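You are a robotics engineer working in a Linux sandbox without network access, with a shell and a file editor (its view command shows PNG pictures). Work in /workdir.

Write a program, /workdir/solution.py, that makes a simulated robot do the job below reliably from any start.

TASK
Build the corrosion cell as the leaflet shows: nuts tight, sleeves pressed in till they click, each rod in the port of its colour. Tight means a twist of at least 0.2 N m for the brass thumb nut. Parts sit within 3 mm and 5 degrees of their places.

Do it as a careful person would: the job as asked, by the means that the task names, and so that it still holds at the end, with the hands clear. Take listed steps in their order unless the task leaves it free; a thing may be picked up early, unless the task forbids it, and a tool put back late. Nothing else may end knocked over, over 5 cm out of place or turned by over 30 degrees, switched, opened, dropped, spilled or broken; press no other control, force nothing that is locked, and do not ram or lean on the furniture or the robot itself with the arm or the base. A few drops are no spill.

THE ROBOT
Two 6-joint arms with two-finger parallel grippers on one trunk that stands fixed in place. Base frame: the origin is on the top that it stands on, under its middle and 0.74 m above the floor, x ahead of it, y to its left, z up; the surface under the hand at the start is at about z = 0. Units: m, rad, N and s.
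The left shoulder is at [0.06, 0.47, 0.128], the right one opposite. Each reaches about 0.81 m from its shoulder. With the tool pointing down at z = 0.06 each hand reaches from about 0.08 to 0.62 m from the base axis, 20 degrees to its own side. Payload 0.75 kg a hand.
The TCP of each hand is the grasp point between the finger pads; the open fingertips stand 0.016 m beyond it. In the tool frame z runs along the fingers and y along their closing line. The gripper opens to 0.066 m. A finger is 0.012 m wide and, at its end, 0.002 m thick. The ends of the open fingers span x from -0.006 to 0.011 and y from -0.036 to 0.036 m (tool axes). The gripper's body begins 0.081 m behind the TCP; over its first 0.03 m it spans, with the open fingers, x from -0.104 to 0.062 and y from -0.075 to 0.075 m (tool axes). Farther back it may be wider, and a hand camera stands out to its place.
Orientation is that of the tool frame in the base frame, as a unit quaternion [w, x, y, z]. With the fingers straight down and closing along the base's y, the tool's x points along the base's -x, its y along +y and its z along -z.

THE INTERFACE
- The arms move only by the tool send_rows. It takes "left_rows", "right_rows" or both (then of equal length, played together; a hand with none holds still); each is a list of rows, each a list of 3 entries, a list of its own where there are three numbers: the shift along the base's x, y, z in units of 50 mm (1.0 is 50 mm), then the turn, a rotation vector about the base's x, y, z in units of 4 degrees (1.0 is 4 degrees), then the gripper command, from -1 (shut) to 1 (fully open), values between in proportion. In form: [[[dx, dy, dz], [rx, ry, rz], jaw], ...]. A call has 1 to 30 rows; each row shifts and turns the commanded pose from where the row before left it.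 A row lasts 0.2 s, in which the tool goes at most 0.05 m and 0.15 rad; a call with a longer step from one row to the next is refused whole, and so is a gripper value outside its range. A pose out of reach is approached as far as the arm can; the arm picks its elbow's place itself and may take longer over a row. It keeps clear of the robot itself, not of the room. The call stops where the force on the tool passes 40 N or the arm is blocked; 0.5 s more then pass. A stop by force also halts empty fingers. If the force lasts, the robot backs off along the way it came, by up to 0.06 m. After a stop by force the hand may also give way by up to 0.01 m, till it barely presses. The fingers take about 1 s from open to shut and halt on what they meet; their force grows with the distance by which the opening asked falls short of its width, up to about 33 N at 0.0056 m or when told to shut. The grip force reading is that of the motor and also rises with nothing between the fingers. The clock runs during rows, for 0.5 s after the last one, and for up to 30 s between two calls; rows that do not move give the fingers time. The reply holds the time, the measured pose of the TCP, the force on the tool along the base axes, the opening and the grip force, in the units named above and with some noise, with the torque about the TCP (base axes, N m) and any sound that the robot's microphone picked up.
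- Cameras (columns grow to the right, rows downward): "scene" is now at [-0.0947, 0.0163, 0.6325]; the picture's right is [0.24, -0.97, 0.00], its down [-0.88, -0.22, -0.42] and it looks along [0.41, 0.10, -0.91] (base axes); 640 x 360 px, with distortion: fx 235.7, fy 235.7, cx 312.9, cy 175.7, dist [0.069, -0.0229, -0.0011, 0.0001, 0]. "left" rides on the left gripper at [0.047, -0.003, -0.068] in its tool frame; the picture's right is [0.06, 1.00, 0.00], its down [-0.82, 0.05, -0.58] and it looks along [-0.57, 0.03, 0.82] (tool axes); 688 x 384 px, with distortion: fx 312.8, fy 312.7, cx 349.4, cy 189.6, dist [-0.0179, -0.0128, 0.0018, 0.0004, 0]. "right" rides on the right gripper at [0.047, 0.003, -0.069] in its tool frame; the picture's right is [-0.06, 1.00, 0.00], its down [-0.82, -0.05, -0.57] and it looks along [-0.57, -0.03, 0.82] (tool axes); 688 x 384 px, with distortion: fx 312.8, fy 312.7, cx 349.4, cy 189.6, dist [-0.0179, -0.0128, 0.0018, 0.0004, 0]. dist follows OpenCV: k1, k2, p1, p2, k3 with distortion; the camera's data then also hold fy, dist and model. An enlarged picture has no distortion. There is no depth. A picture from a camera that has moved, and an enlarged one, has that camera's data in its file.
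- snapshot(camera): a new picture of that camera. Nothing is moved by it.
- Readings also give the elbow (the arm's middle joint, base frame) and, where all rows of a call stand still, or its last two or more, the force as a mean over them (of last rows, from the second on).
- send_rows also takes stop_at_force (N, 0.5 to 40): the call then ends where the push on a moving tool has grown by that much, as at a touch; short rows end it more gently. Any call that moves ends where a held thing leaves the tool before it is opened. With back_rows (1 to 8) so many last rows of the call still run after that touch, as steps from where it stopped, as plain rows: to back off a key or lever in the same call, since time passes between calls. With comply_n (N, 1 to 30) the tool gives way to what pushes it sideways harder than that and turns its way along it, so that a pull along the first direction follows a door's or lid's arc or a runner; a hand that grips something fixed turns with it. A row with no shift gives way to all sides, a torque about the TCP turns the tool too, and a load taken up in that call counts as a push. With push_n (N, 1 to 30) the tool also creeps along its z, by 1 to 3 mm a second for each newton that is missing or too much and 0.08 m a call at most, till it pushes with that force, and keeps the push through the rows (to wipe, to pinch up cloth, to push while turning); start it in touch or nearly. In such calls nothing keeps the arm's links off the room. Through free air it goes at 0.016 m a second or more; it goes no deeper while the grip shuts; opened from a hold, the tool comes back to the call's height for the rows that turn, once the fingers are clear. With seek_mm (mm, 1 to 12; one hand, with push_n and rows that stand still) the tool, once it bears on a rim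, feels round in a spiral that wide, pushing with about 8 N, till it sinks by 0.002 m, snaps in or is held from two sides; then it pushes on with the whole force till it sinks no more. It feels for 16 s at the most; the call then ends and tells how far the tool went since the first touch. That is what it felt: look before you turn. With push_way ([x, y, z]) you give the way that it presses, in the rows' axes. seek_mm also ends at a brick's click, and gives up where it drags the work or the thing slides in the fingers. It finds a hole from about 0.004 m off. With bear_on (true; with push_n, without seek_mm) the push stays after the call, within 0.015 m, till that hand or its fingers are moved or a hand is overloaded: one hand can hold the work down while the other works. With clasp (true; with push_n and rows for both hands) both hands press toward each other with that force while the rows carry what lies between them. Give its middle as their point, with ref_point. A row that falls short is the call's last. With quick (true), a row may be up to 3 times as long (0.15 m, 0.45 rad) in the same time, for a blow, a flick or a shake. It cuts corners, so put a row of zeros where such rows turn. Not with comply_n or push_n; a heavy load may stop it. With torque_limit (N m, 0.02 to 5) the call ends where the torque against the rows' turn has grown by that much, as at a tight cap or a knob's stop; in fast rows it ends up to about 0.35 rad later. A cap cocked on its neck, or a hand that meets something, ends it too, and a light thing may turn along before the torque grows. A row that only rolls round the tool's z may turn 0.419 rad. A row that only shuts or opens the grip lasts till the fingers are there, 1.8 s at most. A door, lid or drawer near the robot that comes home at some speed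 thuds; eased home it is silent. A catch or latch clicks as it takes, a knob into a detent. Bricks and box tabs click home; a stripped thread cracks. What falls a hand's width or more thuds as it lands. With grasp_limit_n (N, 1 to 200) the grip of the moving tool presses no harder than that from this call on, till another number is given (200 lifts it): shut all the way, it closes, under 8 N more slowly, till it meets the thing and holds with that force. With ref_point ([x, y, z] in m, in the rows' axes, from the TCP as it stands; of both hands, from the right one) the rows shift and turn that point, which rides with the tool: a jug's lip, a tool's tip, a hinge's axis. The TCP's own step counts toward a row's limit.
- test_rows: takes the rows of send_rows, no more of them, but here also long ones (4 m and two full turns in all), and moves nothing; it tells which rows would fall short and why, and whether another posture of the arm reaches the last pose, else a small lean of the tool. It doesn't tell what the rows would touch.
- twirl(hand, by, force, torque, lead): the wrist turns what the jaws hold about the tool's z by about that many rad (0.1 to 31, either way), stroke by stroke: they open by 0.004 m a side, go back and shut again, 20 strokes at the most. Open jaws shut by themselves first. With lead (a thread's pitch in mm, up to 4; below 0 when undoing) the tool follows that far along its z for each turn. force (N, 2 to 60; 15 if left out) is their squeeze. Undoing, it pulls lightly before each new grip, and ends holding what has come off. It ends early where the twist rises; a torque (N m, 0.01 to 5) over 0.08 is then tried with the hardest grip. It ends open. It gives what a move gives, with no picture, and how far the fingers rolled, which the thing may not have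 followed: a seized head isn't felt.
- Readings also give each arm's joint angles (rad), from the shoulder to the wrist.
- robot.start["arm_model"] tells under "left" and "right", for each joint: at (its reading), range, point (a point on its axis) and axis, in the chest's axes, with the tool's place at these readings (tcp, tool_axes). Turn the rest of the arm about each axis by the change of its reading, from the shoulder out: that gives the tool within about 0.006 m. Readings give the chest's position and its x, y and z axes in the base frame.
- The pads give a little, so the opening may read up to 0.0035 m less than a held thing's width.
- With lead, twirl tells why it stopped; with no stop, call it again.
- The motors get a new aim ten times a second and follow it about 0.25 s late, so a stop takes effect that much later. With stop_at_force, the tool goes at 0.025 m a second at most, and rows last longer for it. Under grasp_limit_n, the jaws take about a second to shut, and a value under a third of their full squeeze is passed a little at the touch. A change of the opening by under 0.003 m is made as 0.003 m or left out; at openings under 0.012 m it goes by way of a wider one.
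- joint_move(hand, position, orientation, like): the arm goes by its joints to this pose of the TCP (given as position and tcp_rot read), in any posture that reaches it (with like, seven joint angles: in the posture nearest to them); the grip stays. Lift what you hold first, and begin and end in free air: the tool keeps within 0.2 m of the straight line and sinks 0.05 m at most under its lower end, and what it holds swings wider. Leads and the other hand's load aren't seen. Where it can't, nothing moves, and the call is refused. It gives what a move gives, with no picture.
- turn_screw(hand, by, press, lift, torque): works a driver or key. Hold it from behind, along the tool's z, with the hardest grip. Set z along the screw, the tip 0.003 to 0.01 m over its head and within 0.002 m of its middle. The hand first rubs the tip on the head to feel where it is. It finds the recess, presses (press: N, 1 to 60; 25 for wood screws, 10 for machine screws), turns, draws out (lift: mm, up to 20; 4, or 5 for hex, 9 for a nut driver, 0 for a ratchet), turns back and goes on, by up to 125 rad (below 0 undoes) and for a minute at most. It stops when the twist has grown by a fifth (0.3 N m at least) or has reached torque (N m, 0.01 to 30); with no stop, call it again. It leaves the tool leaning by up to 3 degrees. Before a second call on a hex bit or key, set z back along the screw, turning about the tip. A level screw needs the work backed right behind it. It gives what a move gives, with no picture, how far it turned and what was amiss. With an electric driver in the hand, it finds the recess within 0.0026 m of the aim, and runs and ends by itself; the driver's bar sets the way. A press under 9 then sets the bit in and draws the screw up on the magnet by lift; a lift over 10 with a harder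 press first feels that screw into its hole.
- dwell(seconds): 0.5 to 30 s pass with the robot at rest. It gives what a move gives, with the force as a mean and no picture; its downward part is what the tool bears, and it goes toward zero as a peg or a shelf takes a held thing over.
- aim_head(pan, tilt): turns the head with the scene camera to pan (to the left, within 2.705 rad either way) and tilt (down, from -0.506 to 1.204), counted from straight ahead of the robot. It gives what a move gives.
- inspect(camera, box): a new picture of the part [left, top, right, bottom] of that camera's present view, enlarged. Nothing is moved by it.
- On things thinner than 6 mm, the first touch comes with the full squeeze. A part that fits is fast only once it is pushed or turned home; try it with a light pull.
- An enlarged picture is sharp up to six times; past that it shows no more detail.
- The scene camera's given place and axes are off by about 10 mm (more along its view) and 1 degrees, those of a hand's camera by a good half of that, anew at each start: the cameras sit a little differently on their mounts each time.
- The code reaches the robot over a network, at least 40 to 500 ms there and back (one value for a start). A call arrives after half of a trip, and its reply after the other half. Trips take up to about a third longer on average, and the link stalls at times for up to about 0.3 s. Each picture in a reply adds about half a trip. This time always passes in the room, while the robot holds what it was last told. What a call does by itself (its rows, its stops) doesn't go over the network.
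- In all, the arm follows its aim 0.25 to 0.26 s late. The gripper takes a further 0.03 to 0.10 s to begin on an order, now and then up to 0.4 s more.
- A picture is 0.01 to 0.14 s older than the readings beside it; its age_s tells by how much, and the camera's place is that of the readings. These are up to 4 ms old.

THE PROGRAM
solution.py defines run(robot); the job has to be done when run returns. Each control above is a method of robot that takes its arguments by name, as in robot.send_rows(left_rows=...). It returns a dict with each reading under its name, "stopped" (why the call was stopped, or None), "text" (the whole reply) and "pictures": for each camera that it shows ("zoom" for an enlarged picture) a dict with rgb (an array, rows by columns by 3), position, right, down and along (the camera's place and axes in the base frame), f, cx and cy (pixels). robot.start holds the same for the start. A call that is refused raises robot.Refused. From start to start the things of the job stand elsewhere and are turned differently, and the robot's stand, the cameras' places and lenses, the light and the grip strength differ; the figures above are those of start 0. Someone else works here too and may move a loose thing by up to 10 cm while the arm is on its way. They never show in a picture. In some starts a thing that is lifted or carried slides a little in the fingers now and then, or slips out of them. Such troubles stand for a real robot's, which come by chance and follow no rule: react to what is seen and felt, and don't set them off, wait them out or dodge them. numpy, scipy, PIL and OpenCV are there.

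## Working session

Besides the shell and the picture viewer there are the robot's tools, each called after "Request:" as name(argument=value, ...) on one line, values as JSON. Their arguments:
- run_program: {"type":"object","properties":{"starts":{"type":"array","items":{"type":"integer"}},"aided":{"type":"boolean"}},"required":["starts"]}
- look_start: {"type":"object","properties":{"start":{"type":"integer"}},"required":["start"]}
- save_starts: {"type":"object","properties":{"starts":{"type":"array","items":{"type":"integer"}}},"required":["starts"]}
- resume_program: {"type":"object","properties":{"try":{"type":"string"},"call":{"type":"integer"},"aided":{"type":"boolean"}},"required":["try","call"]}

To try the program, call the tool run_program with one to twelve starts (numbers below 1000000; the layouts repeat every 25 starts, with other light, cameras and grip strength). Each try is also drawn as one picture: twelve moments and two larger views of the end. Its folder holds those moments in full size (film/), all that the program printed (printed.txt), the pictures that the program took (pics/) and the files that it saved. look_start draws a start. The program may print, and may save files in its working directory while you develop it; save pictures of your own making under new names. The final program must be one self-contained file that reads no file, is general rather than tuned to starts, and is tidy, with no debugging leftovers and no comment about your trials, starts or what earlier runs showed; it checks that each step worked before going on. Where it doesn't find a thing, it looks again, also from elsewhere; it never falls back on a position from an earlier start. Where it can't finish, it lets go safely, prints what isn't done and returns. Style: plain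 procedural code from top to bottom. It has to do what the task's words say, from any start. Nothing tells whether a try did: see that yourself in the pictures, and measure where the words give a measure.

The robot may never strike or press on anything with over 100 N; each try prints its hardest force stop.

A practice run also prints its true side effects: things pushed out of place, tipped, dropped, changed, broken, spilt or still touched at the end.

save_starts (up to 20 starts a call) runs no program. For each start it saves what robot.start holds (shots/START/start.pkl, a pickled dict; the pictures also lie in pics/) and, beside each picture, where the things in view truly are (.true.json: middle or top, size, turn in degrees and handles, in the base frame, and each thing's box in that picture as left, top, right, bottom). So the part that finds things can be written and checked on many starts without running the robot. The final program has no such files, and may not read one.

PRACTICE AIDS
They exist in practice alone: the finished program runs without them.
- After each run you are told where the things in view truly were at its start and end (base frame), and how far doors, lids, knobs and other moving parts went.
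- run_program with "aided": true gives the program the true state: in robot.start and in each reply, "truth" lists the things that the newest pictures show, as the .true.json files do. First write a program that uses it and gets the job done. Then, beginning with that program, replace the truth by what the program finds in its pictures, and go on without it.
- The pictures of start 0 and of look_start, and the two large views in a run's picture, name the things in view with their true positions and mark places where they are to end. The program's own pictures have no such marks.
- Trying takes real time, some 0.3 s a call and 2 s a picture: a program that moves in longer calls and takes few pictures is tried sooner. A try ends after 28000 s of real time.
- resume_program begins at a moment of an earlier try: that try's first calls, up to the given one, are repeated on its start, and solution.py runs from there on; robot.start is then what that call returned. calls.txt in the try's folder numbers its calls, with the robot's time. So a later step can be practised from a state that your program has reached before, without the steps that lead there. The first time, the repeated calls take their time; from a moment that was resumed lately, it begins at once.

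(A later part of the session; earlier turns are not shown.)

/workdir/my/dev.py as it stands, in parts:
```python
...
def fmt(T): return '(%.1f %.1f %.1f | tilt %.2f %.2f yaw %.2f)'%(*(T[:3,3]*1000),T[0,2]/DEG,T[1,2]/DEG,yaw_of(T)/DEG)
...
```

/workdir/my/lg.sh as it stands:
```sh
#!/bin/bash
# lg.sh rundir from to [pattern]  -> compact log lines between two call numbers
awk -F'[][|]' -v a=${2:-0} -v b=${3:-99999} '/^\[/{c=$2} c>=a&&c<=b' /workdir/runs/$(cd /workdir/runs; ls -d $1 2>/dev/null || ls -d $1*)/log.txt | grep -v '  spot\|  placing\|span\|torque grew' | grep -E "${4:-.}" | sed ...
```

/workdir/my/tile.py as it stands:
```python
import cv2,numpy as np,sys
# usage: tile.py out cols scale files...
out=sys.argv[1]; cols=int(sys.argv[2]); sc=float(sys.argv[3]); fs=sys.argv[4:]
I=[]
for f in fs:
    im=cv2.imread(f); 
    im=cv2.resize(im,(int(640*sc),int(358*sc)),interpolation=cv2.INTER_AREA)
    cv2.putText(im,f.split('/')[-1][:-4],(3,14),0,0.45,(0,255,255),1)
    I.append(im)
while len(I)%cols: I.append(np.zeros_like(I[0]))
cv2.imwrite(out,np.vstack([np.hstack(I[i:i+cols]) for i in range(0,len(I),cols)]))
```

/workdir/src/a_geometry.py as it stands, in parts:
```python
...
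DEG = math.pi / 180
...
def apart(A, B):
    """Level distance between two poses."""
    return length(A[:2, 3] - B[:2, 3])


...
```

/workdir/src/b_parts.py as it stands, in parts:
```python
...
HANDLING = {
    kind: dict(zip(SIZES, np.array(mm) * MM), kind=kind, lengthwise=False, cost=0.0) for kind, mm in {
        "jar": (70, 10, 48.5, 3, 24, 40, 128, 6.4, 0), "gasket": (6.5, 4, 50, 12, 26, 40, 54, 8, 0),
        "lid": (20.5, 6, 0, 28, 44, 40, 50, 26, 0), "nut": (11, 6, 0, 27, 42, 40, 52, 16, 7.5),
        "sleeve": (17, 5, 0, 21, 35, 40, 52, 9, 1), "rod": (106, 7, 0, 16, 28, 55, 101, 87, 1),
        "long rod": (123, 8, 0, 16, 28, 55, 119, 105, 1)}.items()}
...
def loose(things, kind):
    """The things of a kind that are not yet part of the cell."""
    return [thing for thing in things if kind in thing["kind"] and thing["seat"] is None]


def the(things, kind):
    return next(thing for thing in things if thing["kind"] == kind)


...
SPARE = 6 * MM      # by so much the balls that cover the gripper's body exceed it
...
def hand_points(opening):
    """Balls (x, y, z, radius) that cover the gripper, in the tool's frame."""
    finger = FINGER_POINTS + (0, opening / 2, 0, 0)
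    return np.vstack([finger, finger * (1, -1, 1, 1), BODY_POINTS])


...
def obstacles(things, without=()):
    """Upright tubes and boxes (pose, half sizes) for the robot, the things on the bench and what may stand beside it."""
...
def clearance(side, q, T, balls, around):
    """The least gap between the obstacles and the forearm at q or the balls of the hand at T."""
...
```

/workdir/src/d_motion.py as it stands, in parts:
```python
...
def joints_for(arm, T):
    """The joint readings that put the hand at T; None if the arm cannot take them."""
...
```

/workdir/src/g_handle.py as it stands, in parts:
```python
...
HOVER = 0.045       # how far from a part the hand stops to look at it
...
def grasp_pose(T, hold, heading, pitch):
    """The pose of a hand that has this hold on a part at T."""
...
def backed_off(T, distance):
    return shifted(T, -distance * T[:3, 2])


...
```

```bash
cd /workdir && echo == 50; W=150 my/lg.sh 040_start50 0 2000 'measure (lid|stand)|STEP (run|snug|tight|press)' | awk '{ if ($2=="STEP") printf "[%s] ",$3; else printf "%s:%s %s %s; ", $1,$5,$6,$11 } END{print ""}'; echo == 63; W=200 my/lg.sh 040_start63 180 620 'TROUBLE|PLAN|searching|lie |STEP' | sed 's/File.*//' | head -70
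```

```text
== 50
87:(154.5 -61.8 25.3); 102:(155.3 -61.1 25.4); 116:(154.8 -61.1 25.3); 127:(155.2 -61.1 25.3); 130:(155.0 -61.2 25.3); 132:(302.7 409.4 66.3); 137:(302.4 410.1 66.3); 158:(154.9 -62.4 25.4); 173:(155.2 -62.6 25.4); 183:(155.1 -62.6 25.4); 197:(154.8 -62.7 25.3); 213:(154.9 -62.7 25.2); 227:(155.1 -62.6 25.1); 245:(155.1 -62.6 25.2); [run_down] 248:(154.9 -63.0 25.3); [run_down] 283:(155.9 -65.2 23.5); [run_down] 336:(155.3 -65.9 24.7); [snug_down] 371:(154.9 -66.2 24.8); [snug_down] 391:(157.3 -68.4 22.4); [snug_down] 410:(156.3 -68.3 21.9); [tighten] 426:(156.6 -68.9 21.8); [tighten] 442:(156.6 -68.2 21.9); [tighten] 464:(156.3 -68.5 21.6); 489:(156.5 -68.4 21.7); 503:(156.7 -68.5 21.7); 519:(156.5 -68.7 21.7); 541:(156.4 -68.2 21.7); 554:(156.5 -68.4 21.7); 572:(156.8 -68.5 21.7); 585:(156.7 -68.2 21.7); 605:(156.6 -68.4 21.7); 621:(156.5 -67.7 21.8); 639:(156.3 -67.7 21.7); 658:(156.4 -68.3 21.7); 677:(156.5 -68.4 21.7); 689:(156.4 -68.0 21.8); 708:(156.6 -67.9 21.7); 722:(156.7 -68.5 21.8); 739:(156.6 -68.4 21.7); 753:(156.5 -68.0 21.7); 772:(156.6 -68.0 21.7); 785:(156.4 -68.0 21.7); 806:(156.6 -68.2 21.7); 819:(156.7 -68.3 21.8); 836:(156.5 -68.3 21.7); 850:(156.2 -68.3 21.7); 865:(156.5 -68.2 21.7); 
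== 63
196 STEP install_next ['nut'] 
196 PLAN nut left [240. 20.] 4.390444804376469
200 lie nut #48 [458.67 21.74 0. ] (458.5 21.5 0 | 0 -0.1 -0.0) tilt 0 evidence 80 share 0.75 
209 TROUBLE the left arm was stopped on its way: stopped in row 8 (left hand): the held thing left the tool; the commanded pose is now the measured one 
212 STEP install_next ['nut'] 
226 searching ['nut'] [[0.36, -0.03], [0.33, 0.04], [0.3, -0.02]]
229 lie nut #54 [482. -10. 0.] (484.8 -8.9 12.4 | -0.7 0 -1.7) tilt 179 evidence 63 share 0.71 
230 lie nut #55 [250. 88. 0.] (253.2 87.2 0 | 0 0.0 0.0) tilt 0 evidence 0 share 0.00 
231 lie nut #56 [368. 24. 15.4] (354.4 20.8 15.4 | 0 0.0 0.0) tilt 0 evidence 0 share 0.00 
232 lie nut #57 [338. 20. 15.4] (324.4 16.8 15.4 | 0 0.0 0.0) tilt 0 evidence 0 share 0.00 
233 lie nut #58 [320. 38. 15.4] (306.4 34.8 15.4 | 0 0.0 0.0) tilt 0 evidence 0 share 0.00 
234 lie nut #59 [328. -16. 15.4] (314.4 -19.2 15.4 | 0 0.0 0.0) tilt 0 evidence 0 share 0.00 
235 lie nut #60 [308. -26. 104.] (308.5 -24.7 113.8 | 0 -0.1 153.9) tilt 180 evidence 25 share 0.66 
236 lie nut #61 [342. 50. 104.] (326.6 47.6 106.8 | 16.9 -19.5 -45.4) tilt 27 evidence -55 share 0.12 
237 lie nut #62 [276. 10. 104.] (277.3 18.8 122.9 | 18.3 -16.8 -40.6) tilt 154 evidence -44 share 0.12 
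238 lie nut #63 [390. -34. 104.] (390.3 -20.7 107.4 | 3.4 18.6 89.2) tilt 19 evidence -42 share 0.31 
239 lie nut #64 [354. -68. 104.] (349.3 -66.3 117.0 | 25.1 -51.5 -64.1) tilt 90 evidence 3 share 0.43 
240 lie nut #65 [358. 48. 104.] (351.0 50.8 123.5 | -19.5 -20.6 -132.1) tilt 150 evidence -78 share 0.10 
241 lie nut #66 [276. -26. 104.] (269.3 -43.1 117.0 | 50.9 26.1 27.1) tilt 94 evidence -34 share 0.25 
241 PLAN nut None None inf
241 PLAN nut right [300. -10.] 3.1188401221584763
244 lie nut #67 [ 567.28 -241.79 0. ] (569.5 -241.6 2.0 | 5.0 4.0 0.9) tilt 6 evidence 93 share 0.90 
269 STEP install_next ['nut'] 
269 PLAN nut None None inf
269 PLAN RESCUE nut (484.8 -8.9 12.4 | -0.7 0 -1.7) inf None
269 PLAN RESCUE nut (484.8 -8.9 12.4 | -0.7 0 -1.7) inf None
269 PLAN RESCUE nut (484.8 -8.9 12.4 | -0.7 0 -1.7) inf None
269 PLAN nut None None inf
269 PLAN RESCUE nut (484.8 -8.9 12.4 | -0.7 0 -1.7) inf None
269 PLAN RESCUE nut (484.8 -8.9 12.4 | -0.7 0 -1.7) inf None
269 PLAN RESCUE nut (484.8 -8.9 12.4 | -0.7 0 -1.7) inf None
269 TROUBLE no hand can bring the nut to its place 
272 STEP install_next ['nut'] 
284 searching ['nut'] [[0.36, -0.03], [0.33, 0.03], [0.38, 0.04], [0.3, -0.02], [0.27, 0.03]]
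287 lie nut #79 [480. -8. 0.] (484.9 -8.7 12.4 | -0.7 -0.1 18.2) tilt 179 evidence 69 share 0.72 
288 lie nut #80 [252. 92. 0.] (258.4 96.0 0 | 0 0.0 0.0) tilt 0 evidence 0 share 0.00 
289 lie nut #81 [366. 24. 15.4] (352.4 20.8 15.4 | 0 0.0 0.0) tilt 0 evidence 0 share 0.00 
290 lie nut #82 [338. 18. 15.4] (324.4 14.8 15.4 | 0 0.0 0.0) tilt 0 evidence 0 share 0.00 
291 lie nut #83 [316. 36. 15.4] (302.4 32.8 15.4 | 0 0.0 0.0) tilt 0 evidence 0 share 0.00 
292 lie nut #84 [308. -26. 104.] (308.5 -24.8 113.9 | 0 -0.2 -179.2) tilt 180 evidence 22 share 0.65 
293 lie nut #85 [346. 52. 104.] (328.0 48.8 106.4 | 18.1 -22.1 -45.6) tilt 30 evidence -57 share 0.10 
294 lie nut #86 [392. -32. 104.] (395.5 -21.3 107.3 | -23.6 16.3 136.1) tilt 30 evidence -39 share 0.30 
295 lie nut #87 [276. 12. 104.] (277.3 15.1 107.8 | 27.9 -1.4 -0.3) tilt 29 evidence -45 share 0.11 
296 lie nut #88 [354. -68. 104.] (345.3 -67.7 117.0 | 23.2 -52.4 -66.1) tilt 91 evidence -18 share 0.40 
297 lie nut #89 [362. 46. 104.] (372.2 36.8 106.6 | -20.5 -20.0 -135.1) tilt 30 evidence -73 share 0.09 
298 lie nut #90 [338. -70. 104.] (343.6 -68.5 117.0 | 23.2 -52.4 -66.1) tilt 91 evidence -23 share 0.35 
298 PLAN nut None None inf
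298 PLAN RESCUE nut (484.9 -8.7 12.4 | -0.7 -0.1 18.2) inf None
298 PLAN RESCUE nut (484.9 -8.7 12.4 | -0.7 -0.1 18.2) inf None
298 PLAN RESCUE nut (484.9 -8.7 12.4 | -0.7 -0.1 18.2) inf None
298 TROUBLE no hand can bring the nut to its place 
300 STEP install_next ['nut'] 
311 searching ['nut'] [[0.36, -0.03], [0.33, 0.03], [0.38, 0.04], [0.3, -0.02], [0.27, 0.03]]
314 lie nut #93 [482. -10. 0.] (484.9 -8.8 12.4 | -0.6 0 1.7) tilt 179 evidence 66 share 0.71 
315 lie nut #94 [252. 88. 0.] (257.6 93.6 0 | 0 0.0 0.0) tilt 0 evidence 0 share 0.00 
316 lie nut #95 [368. 22. 15.4] (354.4 18.8 15.4 | 0 0.0 0.0) tilt 0 evidence 0 share 0.00 
317 lie nut #96 [340. 18. 15.4] (326.4 14.8 15.4 | 0 0.0 0.0) tilt 0 evidence 0 share 0.00 
318 lie nut #97 [328. -16. 15.4] (314.4 -19.2 15.4 | 0 0.0 0.0) tilt 0 evidence 0 share 0.00 
319 lie nut #98 [308. -26. 104.] (308.4 -24.8 113.9 | 0 -0.2 163.6) tilt 180 evidence 23 share 0.66 
320 lie nut #99 [342. 50. 104.] (326.6 46.9 107.5 | 17.4 -18.5 -45.2) tilt 26 evidence -57 share 0.11 
321 lie nut #100 [392. -32. 104.] (394.4 -24.7 120.1 | -25.4 51.3 116.4) tilt 87 evidence -42 share 0.35 
322 lie nut #101 [276. 12. 104.] (277.7 21.2 122.2 | 17.5 -17.9 -46.2) tilt 154 evidence -45 share 0.11 
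323 lie nut #102 [354. -68. 104.] (351.1 -65.1 117.1 | 23.6 -52.2 -65.7) tilt 91 evidence -8 share 0.36 
324 lie nut #103 [358. 48. 104.] (357.8 48.7 123.8 | 1.6 -26.2 -83.5) tilt 153 evidence -77 share 0.08 
325 lie nut #104 [338. -70. 104.] (348.4 -66.2 117.1 | 23.4 -52.3 -65.9) tilt 91 evidence -4 share 0.42 
325 PLAN nut None None inf
325 PLAN RESCUE nut (484.9 -8.8 12.4 | -0.6 0 1.7) inf None
325 PLAN RESCUE nut (484.9 -8.8 12.4 | -0.6 0 1.7) inf None
325 PLAN RESCUE nut (484.9 -8.8 12.4 | -0.6 0 1.7) inf None
325 TROUBLE no hand can bring the nut to its place 
```

```bash
cd /workdir && W=200 my/lg.sh 040_start63 380 620 'TROUBLE|PLAN|searching|lie nut.* evidence [3-9][0-9] |STEP|closed' | sed 's/File.*//' | tail -32; python3 my/tile.py my/a.png 3 0.8 runs/040_start63/dbg/0{48,54,79}_*.jpg runs/040_start63/dbg/{074,075,076}*.jpg 2>/dev/null || ls runs/040_start63/dbg | sed -n '140,160p'
```

```text
383 PLAN RESCUE nut (484.3 -9.2 13.4 | -0.3 -0.2 62.9) inf None
383 TROUBLE no hand can bring the nut to its place 
385 STEP install_next ['nut'] 
396 searching ['nut'] [[0.36, -0.03], [0.33, 0.03], [0.38, 0.04], [0.3, -0.02], [0.27, 0.03]]
399 lie nut #139 [480. -8. 0.] (484.9 -8.6 12.2 | -0.7 0 2.8) tilt 179 evidence 66 share 0.71 
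411 PLAN nut None None inf
411 PLAN RESCUE nut (484.9 -8.6 12.2 | -0.7 0 2.8) inf None
411 PLAN RESCUE nut (484.9 -8.6 12.2 | -0.7 0 2.8) inf None
411 PLAN RESCUE nut (484.9 -8.6 12.2 | -0.7 0 2.8) 7.703829699469896 ('right', np.float64(0.011), array([30., 10.]), '(120.0 90.0 15.0 | 0 0.0 0.0)')
413 lie nut #152 [484.85 -8.59 -3. ] (485.5 -8.1 12.1 | 0.1 0 17.8) tilt 180 evidence 59 share 0.70 
420 closed in (-0.4 0.3 -2.4 | -0.3 0 -0.1)
421 closed 0.0261 32.9
432 PLAN nut None None inf
432 PLAN RESCUE nut (120.0 90.0 15.0 | 0 0.0 0.0) inf None
432 PLAN RESCUE nut (120.0 90.0 15.0 | 0 0.0 0.0) 1.8810610391308642 ('left', np.float64(0.011), array([290., -40.]), '(126.6 207.6 13.0 | -53.8 19.6 160.0)')
436 lie nut #156 [120. 90. 0.] (115.4 91.6 14.9 | 0.4 -0.3 -60.0) tilt 179 evidence 55 share 0.58 
440 closed in (-0.3 0.1 -0.3 | 0 0.0 -0.2)
441 closed 0.0261 33.2
444 TROUBLE the left arm was stopped on its way: stopped in row 30 (left hand): the held thing left the tool; the commanded pose is now the measured one 
446 STEP install_next ['nut'] 
460 searching ['nut'] [[0.07, 0.23], [0.36, -0.03], [0.33, 0.03], [0.38, 0.04], [0.3, -0.02], [0.27, 0.03]]
463 PLAN nut left [240. 10.] 3.079173480330914
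465 lie nut #162 [ 69.86 230.76 -0.21] (69.9 231.6 0.1 | -0.3 -0.2 0.0) tilt 0 evidence 98 share 0.80 
469 closed in (1.0 0.3 0.6 | 0 -0.2 -0.1)
471 closed 0.0261 33.3
508 STEP run_down [] 
515 closed in (-0.6 -0.4 -0.9 | -0.5 0.2 0.0)
546 STEP run_down [] 
551 closed in (0.8 -0.5 0.8 | 0.3 0 -0.3)
584 STEP run_down [] 
590 closed in (0.3 1.0 1.0 | 0 0.0 -0.1)
619 STEP snug_down [] 
```

View /workdir/my/a.png

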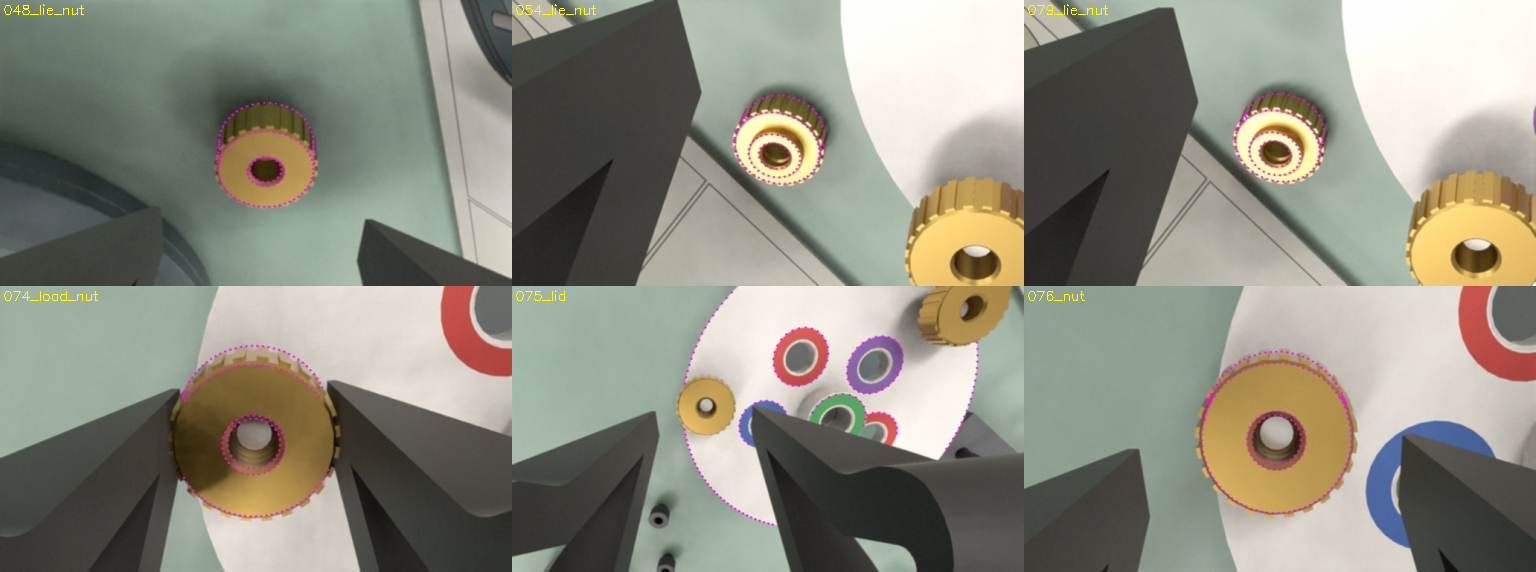

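```bash
cd /workdir && cat > my/t62.py <<'EOF'
exec(open('/workdir/my/dev.py').read())
def note(*a): pass
d=pickle.load(open('runs/040_start63/states/269.pkl','rb')); job=d['job']; th=job['things']
part=loose(th,'nut')[0]; print(fmt(part['pose']))
for t in th:
    if t['pose'] is not None and apart(t['pose'],part['pose'])<0.25: print(t['name'],fmt(t['pose']))
the(th,'leaflet')['doubt']=-SPARE
around=obstacles(th,[part]); hold=HANDLING['nut']; T=part['pose']; R=[]
for arm in job['arms']:
  for h in np.arange(72)*5*DEG:
    for p in np.arange(-22,23)*2.5*DEG:
        G=grasp_pose(T,hold,h,p); P=[G,backed_off(G,HOVER)]; Q=[joints_for(arm,x) for x in P]
        if any(q is None for q in Q): continue
        g=[clearance(arm['side'],q,x,hand_points(hold['opening']),around) for q,x in zip(Q,P)]
        R.append((round(min(g)*1e3,1),arm['side'],round(h/DEG),round(p/DEG,1),round(max(map(strain,Q)),1),np.round(np.array(g)*1e3,1)))
for r in sorted(R,key=lambda r:-r[0])[:14]: print(r)
EOF
python3 my/t62.py
```

```text
(484.8 -8.9 12.4 | tilt -0.69 0.01 yaw -1.71)
leaflet (510.0 36.0 0.0 | tilt 0.00 0.00 yaw -2.00)
stand (334.8 -4.9 -0.9 | tilt 0.00 0.00 yaw -0.84)
jar (335.0 -4.6 8.1 | tilt 0.00 0.00 yaw 54.16)
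gasket (335.0 -4.6 82.1 | tilt 0.00 0.00 yaw -20.84)
lid (334.8 -4.9 93.1 | tilt 0.00 0.00 yaw -0.84)
nut (399.8 -5.8 110.6 | tilt 0.00 0.00 yaw 4.16)
nut (484.8 -8.9 12.4 | tilt -0.69 0.01 yaw -1.71)
nut (298.3 48.9 110.6 | tilt 0.00 0.00 yaw -75.84)
sleeve (313.0 -119.3 0.0 | tilt 0.00 0.00 yaw 0.00)
red rod (388.0 -146.1 6.0 | tilt 0.00 0.00 yaw 0.00)
yellow rod (394.4 -191.7 6.0 | tilt 0.00 0.00 yaw 0.00)
blue rod (400.8 -237.2 6.0 | tilt 0.00 0.00 yaw 0.00)
(np.float64(1.2), 'right', 25, np.float64(10.0), np.float64(3.7), array([1.2, 3.6]))
(np.float64(-0.2), 'right', 30, np.float64(10.0), np.float64(2.7), array([ 5.1, -0.2]))
(np.float64(-0.8), 'left', 325, np.float64(10.0), np.float64(9.3), array([ 5.1, -0.8]))
(np.float64(-1.1), 'right', 25, np.float64(12.5), np.float64(0.2), array([ 0.6, -1.1]))
(np.float64(-1.4), 'left', 335, np.float64(12.5), np.float64(2.2), array([-1.4,  1.6]))
(np.float64(-1.5), 'left', 330, np.float64(12.5), np.float64(1.3), array([ 2.1, -1.5]))
(np.float64(-1.6), 'left', 285, np.float64(52.5), np.float64(1.0), array([-1.6,  0.1]))
(np.float64(-1.8), 'left', 285, np.float64(50.0), np.float64(0.8), array([-1.8, -1.7]))
(np.float64(-2.2), 'right', 20, np.float64(10.0), np.float64(5.2), array([-2.2,  1. ]))
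(np.float64(-2.3), 'right', 20, np.float64(17.5), np.float64(0.0), array([ 0.1, -2.3]))
(np.float64(-2.4), 'right', 20, np.float64(15.0), np.float64(0.1), array([-1.7, -2.4]))
(np.float64(-2.4), 'right', 25, np.float64(17.5), np.float64(0.0), array([ 1.7, -2.4]))
(np.float64(-2.4), 'left', 335, np.float64(17.5), np.float64(0.0), array([ 0.7, -2.4]))
(np.float64(-2.5), 'right', 20, np.float64(12.5), np.float64(0.2), array([-2.5,  0.6]))
```

```bash
cd /workdir && ls && wc -l src/* && cat build.sh && cat src/a_geometry* src/b_parts*
```

```text
__pycache__
build.sh
my
pics
runs
shots
solution.py
src
start0
   157 src/a_geometry.py
   234 src/b_parts.py
   254 src/c_vision.py
   287 src/d_motion.py
   141 src/e_look.py
   265 src/f_find.py
   407 src/g_handle.py
   196 src/h_survey.py
   321 src/i_steps.py
   109 src/z_main.py
  2371 total
#!/bin/bash
# build.sh dev [extra main]  -> development build;  build.sh final -> final program
cd /workdir
join() { for f in src/[a-z]_*.py; do sed -e :a -e '/^\n*$/{$d;N;ba' -e '}' "$f"; echo; echo; done | sed -e :a -e '/^\n*$/{$d;N;ba' -e '}'; }
if [ "$1" = final ]; then join | grep -vE '^\s*note\(' > solution.py; else shift; (join; echo; cat my/z_hooks.py "$@") > solution.py; fi
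python3 -m py_compile solution.py && echo built $(wc -l < solution.py)
"""Builds the corrosion cell: jar, gasket, lid, thumb nuts, port sleeves and rods.

The scene camera finds the parts roughly. Each hand camera is calibrated against
its own fingers and a large part, and then measures every part and every seat by
fitting a model of its edges. Poses are 4 x 4 matrices in the base frame.
"""
import functools
import math
import re

import cv2
import numpy as np
from scipy.optimize import linear_sum_assignment
from scipy.spatial.transform import Rotation

MM = 0.001
DEG = math.pi / 180
UP = np.array([0.0, 0.0, 1.0])
HEADINGS = np.arange(36) * 10 * DEG


# ---------------------------------------------------------------- poses

def rot_y(a):
    c, s = math.cos(a), math.sin(a)
    return np.array([[c, 0, s], [0, 1, 0], [-s, 0, c]])


def rot_z(a):
    c, s = math.cos(a), math.sin(a)
    return np.array([[c, -s, 0], [s, c, 0], [0, 0, 1]])


def rot_exp(w):
    return cv2.Rodrigues(np.array(w, float))[0]


def rot_log(R):
    return Rotation.from_matrix(R).as_rotvec()


def pose(p=(0, 0, 0), R=None):
    T = np.eye(4)
    T[:3, 3] = p
    if R is not None:
        T[:3, :3] = R
    return T


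def inverse(T):
    return pose(-T[:3, :3].T @ T[:3, 3], T[:3, :3].T)


def apply(T, points):
    return np.asarray(points) @ T[:3, :3].T + T[:3, 3]


def shifted(T, d):
    return pose(T[:3, 3] + d, T[:3, :3])


def raised(T, height):
    return shifted(T, height * UP)


def nudged(T, x):
    """T shifted by x[:3] and turned by x[3:] in its own axes."""
    return T @ pose(x[:3], rot_exp(x[3:6]))


def difference(A, B):
    """The nudge that takes pose A to pose B."""
    D = inverse(A) @ B
    return np.r_[D[:3, 3], rot_log(D[:3, :3])]


def upright(x, y, z=0.0, yaw=0.0):
    return pose((x, y, z), rot_z(yaw))


def yaw_of(T):
    return math.atan2(T[1, 0] - T[0, 1], T[0, 0] + T[1, 1])


def tilt_of(T):
    return math.acos(min(1.0, max(-1.0, T[2, 2])))


def fallen(T):
    return tilt_of(T) > 7 * DEG


def wrap(a):
    return (a + math.pi) % (2 * math.pi) - math.pi


def polar(radius, angle):
    return radius * math.cos(angle), radius * math.sin(angle)


def length(v):
    return float(np.linalg.norm(v))


def apart(A, B):
    """Level distance between two poses."""
    return length(A[:2, 3] - B[:2, 3])


# ---------------------------------------------------------------- the arms

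SHOULDER = {"left": np.array([0.06, 0.47, 0.128]), "right": np.array([0.06, -0.47, 0.128])}
UPPER_ARM = np.array([0.05955, 0.0, 0.3])
FOREARM = 0.3
HAND = 0.1997
JOINT_LOW = np.array([-3.0, -1.78, 0.23, -2.0, 0.25, -3.0])
JOINT_HIGH = np.array([3.0, 1.19, 2.75, 2.0, 2.17, 3.0])
RAIL = [(x, y, -0.078) for x in (-0.029, 0.029) for y in (-0.075, 0.0, 0.075)]
KEEP_OUT = 0.116        # the robot does not bring the gripper's rail nearer than this to the arm's base
CAMERA_MOUNT = {
    side: pose((0.047, -0.0027 * s, -0.0688), rot_z(-3.44 * DEG * s) @ rot_y(-0.6125) @ rot_z(math.pi / 2))
    for side, s in (("left", 1), ("right", -1))}


def forward(side, q):
    R = rot_z(q[0]) @ rot_y(q[1])
    p = SHOULDER[side] + R @ UPPER_ARM
    R = R @ rot_y(q[2])
    p = p + R[:, 2] * FOREARM
    R = R @ rot_z(q[3]) @ rot_y(q[4]) @ rot_z(q[5])
    return pose(p + R[:, 2] * HAND, R)


def backward(side, T):
    """Joint angles for a tool pose, elbow up; None beyond the arm's length."""
    w = T[:3, 3] - T[:3, 2] * HAND - SHOULDER[side]
    upper, crook = length(UPPER_ARM), math.atan2(UPPER_ARM[0], UPPER_ARM[2])
    c = (w @ w - upper ** 2 - FOREARM ** 2) / (2 * upper * FOREARM)
    if abs(c) > 1:
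        return None
    bend = math.acos(c)
    waist = math.atan2(w[1], w[0])
    lean = math.atan2(math.hypot(w[0], w[1]), w[2]) - math.atan2(FOREARM * math.sin(bend), upper + FOREARM * c)
    M = (rot_z(waist) @ rot_y(lean + bend)).T @ T[:3, :3]
    return np.array([waist, lean - crook, bend + crook, math.atan2(M[1, 2], M[0, 2]),
                     math.acos(min(1.0, max(-1.0, M[2, 2]))), math.atan2(M[2, 1], -M[2, 0])])


def tool_axes(heading, pitch=0.0):
    """Fingers down, the camera looking toward heading; with pitch the fingertips lead that way."""
    return rot_z(heading) @ rot_y(math.pi - pitch)


def bearing(side, p):
    return math.atan2(p[1] - SHOULDER[side][1], p[0] - SHOULDER[side][0])


# ---------------------------------------------------------------- the parts
# Sizes in mm, from the middle of each part's foot.

STUDS = [polar(65, a * DEG) for a in (0, 125, -125)]
PORTS = [("green", (0, 0, 28.2))] + [
    (colour, polar(33, a * DEG) + (10.0,))
    for colour, a in (("red", 72), ("red", 288), ("yellow", 216), ("blue", 144), ("purple", 0))]
JAR_SEAT, GASKET_SEAT, LID_SEAT, NUT_SEAT, ROD_SEAT = 9, 83, 94, 104, 31
SPIGOT = 9
KEYED = ("stand", "lid")
SMALL = ("nut", "sleeve", "rod", "long rod")
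RACK_DEPTH = 36 * MM
RACK_SLOTS = (np.arange(6) - 2.5) * 46 * MM


def part_model(rims, flanks, solids, tubes=None, faint=6.0):
    """Edges to be seen, and tubes (x, y, z0, z1, outer radius, inner radius) to keep clear of."""
    tubes = [s + (-99,) for s in solids] if tubes is None else tubes
    rims, flanks, solids, tubes = ([tuple(v * MM for v in e) for e in es] for es in (rims, flanks, solids, tubes))
    return {"rims": rims, "flanks": flanks, "solids": solids, "tubes": np.array(tubes), "faint": faint,
            "middle": float(np.mean([r[2] for r in rims])), "top": max(t[3] for t in tubes),
            "radius": max(math.hypot(t[0], t[1]) + t[4] for t in tubes)}


def rod_kind(colour):
    return "long rod" if colour == "green" else "rod"


def rod_model(shaft):
    """A shaft of this length under a chamfered cap with a pin."""
    return part_model([(0, 0, shaft + 26, 7.15), (0, 0, shaft + 25.2, 7.95), (0, 0, shaft + 1, 7.95), (0, 0, 3.6, 3.97)],
                      [(0, 0, shaft + 2, shaft + 24, 7.95), (0, 0, 5, shaft - 1, 3.97)],
                      [(0, 0, 3, shaft + 1, 3.9), (0, 0, shaft + 1, shaft + 25.2, 7.9), (0, 0, shaft + 25, shaft + 26, 7.05),
                       (0, 0, shaft + 26, shaft + 36, 3)])


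MODELS = {
    "stand": part_model([(0, 0, 15.4, 77.4), (0, 0, 15.4, 52)] + [(x, y, 120, 3) for x, y in STUDS],
                        [(x, y, 22, 116, 3.95) for x, y in STUDS],
                        [(0, 0, 0, 15.4, 77.4)] + [(x, y, 0, 119, 3.95) for x, y in STUDS], faint=5.0),
    "jar": part_model([(0, 0, 81.5, 50), (0, 0, 81.5, 47.1), (0, 0, 0.3, 50), (0, 0, 3, 47.1)],
                      [(0, 0, 5, 78, 50)], [], [(0, 0, 0, 82, 50, 47), (0, 0, 0, 3, 50, -99)], faint=2.5),
    "gasket": part_model([(0, 0, 10.9, 55.8), (0, 0, 10.9, 43.8)], [], [], [(0, 0, 0, 11, 56, 44)]),
    "lid": part_model([(0, 0, 10, 78.1), (0, 0, 28.2, 13.7)] + [(x, y, 10, 13.83) for _, (x, y, _) in PORTS[1:]]
                      + [(x, y, 9.5, 4.5) for x, y in STUDS], [],
                      [(0, 0, 0, 9.5, 78), (0, 0, 0, 28.2, 13.9)]),
    "nut": part_model([(0, 0, 15.5, 13), (0, 0, 15.5, 5.1), (0, 0, 14.7, 4.3), (0, 0, 4.2, 13.5), (0, 0, 0, 8.1),
                       (0, 0, 0, 4.9), (0, 0, 0.8, 4.1)], [(0, 0, 5.5, 14, 13.4)],
                      [(0, 0, 4.5, 15, 13.0), (0, 0, 0, 4.5, 8)], [(0, 0, 0, 16, 13.8, -99)]),
    "sleeve": part_model([(0, 0, 22.4, 10.45), (0, 0, 22.1, 4.3), (0, 0, 9.3, 10.45), (0, 0, 0.5, 6.7), (0, 0, 0.2, 4.6)],
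                         [(0, 0, 10, 21.5, 10.5), (0, 0, 3, 8, 7)], [(0, 0, 9, 22.4, 10.35), (0, 0, 1.5, 9, 6.9)]),
    "rod": rod_model(87),
    "long rod": rod_model(105),
}

# How each part is handled: the height of the pinch on the part, how far the fingertips reach past it,
# its distance from the part's axis, the width there, the opening before, and how far the part is lifted;
# then the heights over its seat at which it arrives, at which it enters and at which it comes to rest.
SIZES = ("height", "depth", "aside", "width", "opening", "lift", "rise", "entry", "rest")
HANDLING = {
    kind: dict(zip(SIZES, np.array(mm) * MM), kind=kind, lengthwise=False, cost=0.0) for kind, mm in {
        "jar": (70, 10, 48.5, 3, 24, 40, 128, 6.4, 0), "gasket": (6.5, 4, 50, 12, 26, 40, 54, 8, 0),
        "lid": (20.5, 6, 0, 28, 44, 40, 50, 26, 0), "nut": (11, 6, 0, 27, 42, 40, 52, 16, 7.5),
        "sleeve": (17, 5, 0, 21, 35, 40, 52, 9, 1), "rod": (106, 7, 0, 16, 28, 55, 101, 87, 1),
        "long rod": (123, 8, 0, 16, 28, 55, 119, 105, 1)}.items()}


def usual_holds(kind):
    """How a part is held to be put on its seat; a ring may be pinched by its near or its far side."""
    hold = HANDLING[kind]
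    return [hold, dict(hold, aside=-hold["aside"])] if hold["aside"] else [hold]


def other_holds(kind):
    """How else a small part may be held to be moved: a rod by its shaft, the others by their ends."""
    hold, top = dict(HANDLING[kind], cost=1.5), MODELS[kind]["top"]
    if "rod" in kind:
        return [dict(hold, height=height, depth=0.004, width=0.008, opening=0.022) for height in (0.07, 0.045, 0.02)]
    return [dict(hold, height=top / 2, depth=0.007, width=top, opening=top + 0.014, lengthwise=True)]


def overlap(hold):
    """How far the fingers reach down a part."""
    return MODELS[hold["kind"]]["top"] - hold["height"] + hold["depth"]


def lowest(kind, T):
    """The height of a part's lowest point."""
    if kind not in SMALL or not fallen(T):
        return T[2, 3]
    return min(T[2, 3] + z * T[2, 2] - radius * math.sin(tilt_of(T))
               for _, _, z0, z1, radius in MODELS[kind]["solids"] for z in (z0, z1))


def head_of(kind, T):
    """The middle of the thick piece by which a small part is seen and held."""
    return apply(T, (0, 0, HANDLING[kind]["height"] - 4 * MM))


def resting(kind, R, place):
    """The pose of a small part that is turned by R and rests with its head over a place."""
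    T = pose(place - head_of(kind, pose(R=R)), R)
    return raised(T, place[2] - lowest(kind, T))


def new_things():
    """Everything on the bench. A thing's pose is None till it is found, its seat till it is part of the cell."""
    kinds = ["leaflet", "rack", "stand", "jar", "gasket", "lid"] + ["nut"] * len(STUDS) + ["sleeve"] * len(PORTS)
    things = [{"kind": kind, "name": kind} for kind in kinds]
    things += [{"kind": rod_kind(colour), "name": colour + " rod", "colour": colour} for colour, _ in PORTS]
    return [dict(thing, pose=None, doubt=0.035, seat=np.eye(4) if thing["kind"] == "stand" else None,
                 fast=False, tried=[]) for thing in things]


def loose(things, kind):
    """The things of a kind that are not yet part of the cell."""
    return [thing for thing in things if kind in thing["kind"] and thing["seat"] is None]


def the(things, kind):
    return next(thing for thing in things if thing["kind"] == kind)


def cell_mark(things):
    """The part by which the cell is best seen."""
    return the(things, "stand" if loose(things, "lid") else "lid")


def set_pose(things, part, T):
    """Gives a part a new pose, or None; the parts of the cell move as one."""
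    part["pose"] = T
    if part["seat"] is not None:
        for thing in things:
            if thing["seat"] is not None:
                thing["pose"] = None if T is None else T @ inverse(part["seat"]) @ thing["seat"]


# ---------------------------------------------------------------- keeping clear

FULL_OPENING = 66 * MM
SPARE = 6 * MM      # by so much the balls that cover the gripper's body exceed it
TIP = np.array([2.5, 0.0, 16.0]) * MM
FINGER_EDGES = np.array([[(7.5, 1.73, 16), (14.91, 17.79, -20)], [(7.5, -0.08, 16), (-2.5, -0.08, 16)],
                         [(-2.5, -0.08, 16), (-18.71, 4.6, -30)]]) * MM
ROBOT_FEET = [(0, 0, 0, 0.03, 0.055, -1), (0, 0, 0, 0.13, 0.045, -1)] + [
    (x, y, 0, top, radius, -1) for x, y, _ in SHOULDER.values() for top, radius in ((0.02, 0.112), (0.16, 0.062))]
MAST = (pose((-0.08, 0, 0.36), rot_y(-0.31)), (0.035, 0.035, 0.3))
SURROUNDINGS = [(pose(middle), (1.0, 1.0, 0.25)) for middle in ((0, 1.64, 0), (0, -1.64, 0), (-1.18, 0, 0))]


def finger_section(h):
    """Least and most x and y of a shut finger, h mm behind its tip."""
    return -2.5 - 0.352 * h, 7.5 + 0.21 * h + 0.4 * max(0, h - 48), 0.1 * h, min(1.7 + 0.446 * h, 14 + 0.13 * h)


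def lattice(x0, x1, y0, y1, z0, z1, step):
    axes = [np.linspace(a, b, int(math.ceil((b - a) / step)) + 1) for a, b in ((x0, x1), (y0, y1), (z0, z1))]
    return np.stack(np.meshgrid(*axes), -1).reshape(-1, 3)


def padded(points, margin):
    return np.c_[points, np.full(len(points), margin)] * MM


FINGER_POINTS = np.vstack([padded(lattice(*finger_section(h), 16 - h, 16 - h, 5 + 0.1 * h), 0.06 * h)
                           for h in (0, 5, 11, 18, 26, 35, 45, 55, 66, 78)])
BODY_POINTS = np.vstack([
    padded(lattice(-18, 18, -68, 68, -84, -71, 13), 11), padded(lattice(-20, 10, -12, 12, -190, -100, 30), 24),
    padded(lattice(34, 54, 0, 0, -79, -79, 10), 18), padded(lattice(-92, -48, -12, 12, -122, -106, 24), 21)])


def hand_points(opening):
    """Balls (x, y, z, radius) that cover the gripper, in the tool's frame."""
    finger = FINGER_POINTS + (0, opening / 2, 0, 0)
    return np.vstack([finger, finger * (1, -1, 1, 1), BODY_POINTS])


def load_points(kind, grip):
    """Balls that cover a part held at this pose in the tool's frame."""
    points = []
    for x, y, z0, z1, radius, _ in MODELS[kind]["tubes"]:
        a = np.linspace(0, 2 * math.pi, 24 if radius > 0.02 else 6, endpoint=False)
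        for z in np.linspace(z0, z1, 2 + int((z1 - z0) / 0.015)):
            points.append(np.c_[x + radius * np.cos(a), y + radius * np.sin(a), np.full(len(a), z)])
    points = apply(grip, np.vstack(points))
    return np.c_[points, np.full(len(points), 0.005)]


def obstacles(things, without=()):
    """Upright tubes and boxes (pose, half sizes) for the robot, the things on the bench and what may stand beside it."""
    tubes, boxes = list(ROBOT_FEET), [MAST] + SURROUNDINGS
    for thing in things:
        T, pad = thing["pose"], thing["doubt"]
        if any(thing is other for other in without) or T is None:
            continue
        if thing["kind"] == "leaflet":
            boxes.append((T @ pose((0.088, 0, 0.125), rot_y(0.548)), np.add((0.012, 0.22, 0.158), pad)))
            boxes.append((T @ pose((0.14, 0, 0.04)), np.add((0.08, 0.21, 0.05), pad)))
        elif thing["kind"] == "rack":
            boxes.append((T @ pose((0, 0, 0.02)), (0.021 + pad, 0.139 + pad, 0.023)))
        else:
            for x, y, z0, z1, outer, inner in MODELS[thing["kind"]]["tubes"]:
                low, high = apply(T, [(x, y, z0), (x, y, z1)])
                if tilt_of(T) < 0.3:
                    tubes.append((*(low[:2] + high[:2]) / 2, low[2], high[2] + pad / 3, outer + pad, inner - pad))
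                else:
                    boxes.append((pose((low + high) / 2, T[:3, :3]), (outer, outer, (z1 - z0) / 2)))
    return np.array(tubes), boxes


def distances(points, around):
    """Distance from each point to the nearest obstacle, the bench's top included."""
    tubes, boxes = around
    r = np.hypot(points[:, :1] - tubes[:, 0], points[:, 1:2] - tubes[:, 1])
    a = np.maximum(r - tubes[:, 4], tubes[:, 5] - r)
    b = np.maximum(points[:, 2:3] - tubes[:, 3], tubes[:, 2] - points[:, 2:3])
    nearest = np.where((a > 0) & (b > 0), np.hypot(a, b), np.maximum(a, b)).min(1)
    for T, half in boxes:
        e = abs((points - T[:3, 3]) @ T[:3, :3]) - half
        nearest = np.minimum(nearest, np.linalg.norm(np.maximum(e, 0), axis=1) + np.minimum(e.max(1), 0))
    return nearest


def clearance(side, q, T, balls, around):
    """The least gap between the obstacles and the forearm at q or the balls of the hand at T."""
    R = rot_z(q[0]) @ rot_y(q[1])
    elbow = SHOULDER[side] + R @ UPPER_ARM
    forearm = elbow + np.outer((0, 0.1, 0.15, 0.2, 0.25, 0.3), (R @ rot_y(q[2]))[:, 2])
    points = np.vstack([apply(T, balls[:, :3]), forearm])
    radii = np.r_[balls[:, 3], np.full(len(forearm), 0.042)]
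    over_bench = (points[:, 2] - radii + np.where(radii < 0.003, 0.006, 0)).min()
    return min(over_bench, (distances(points, around) - radii).min())
```

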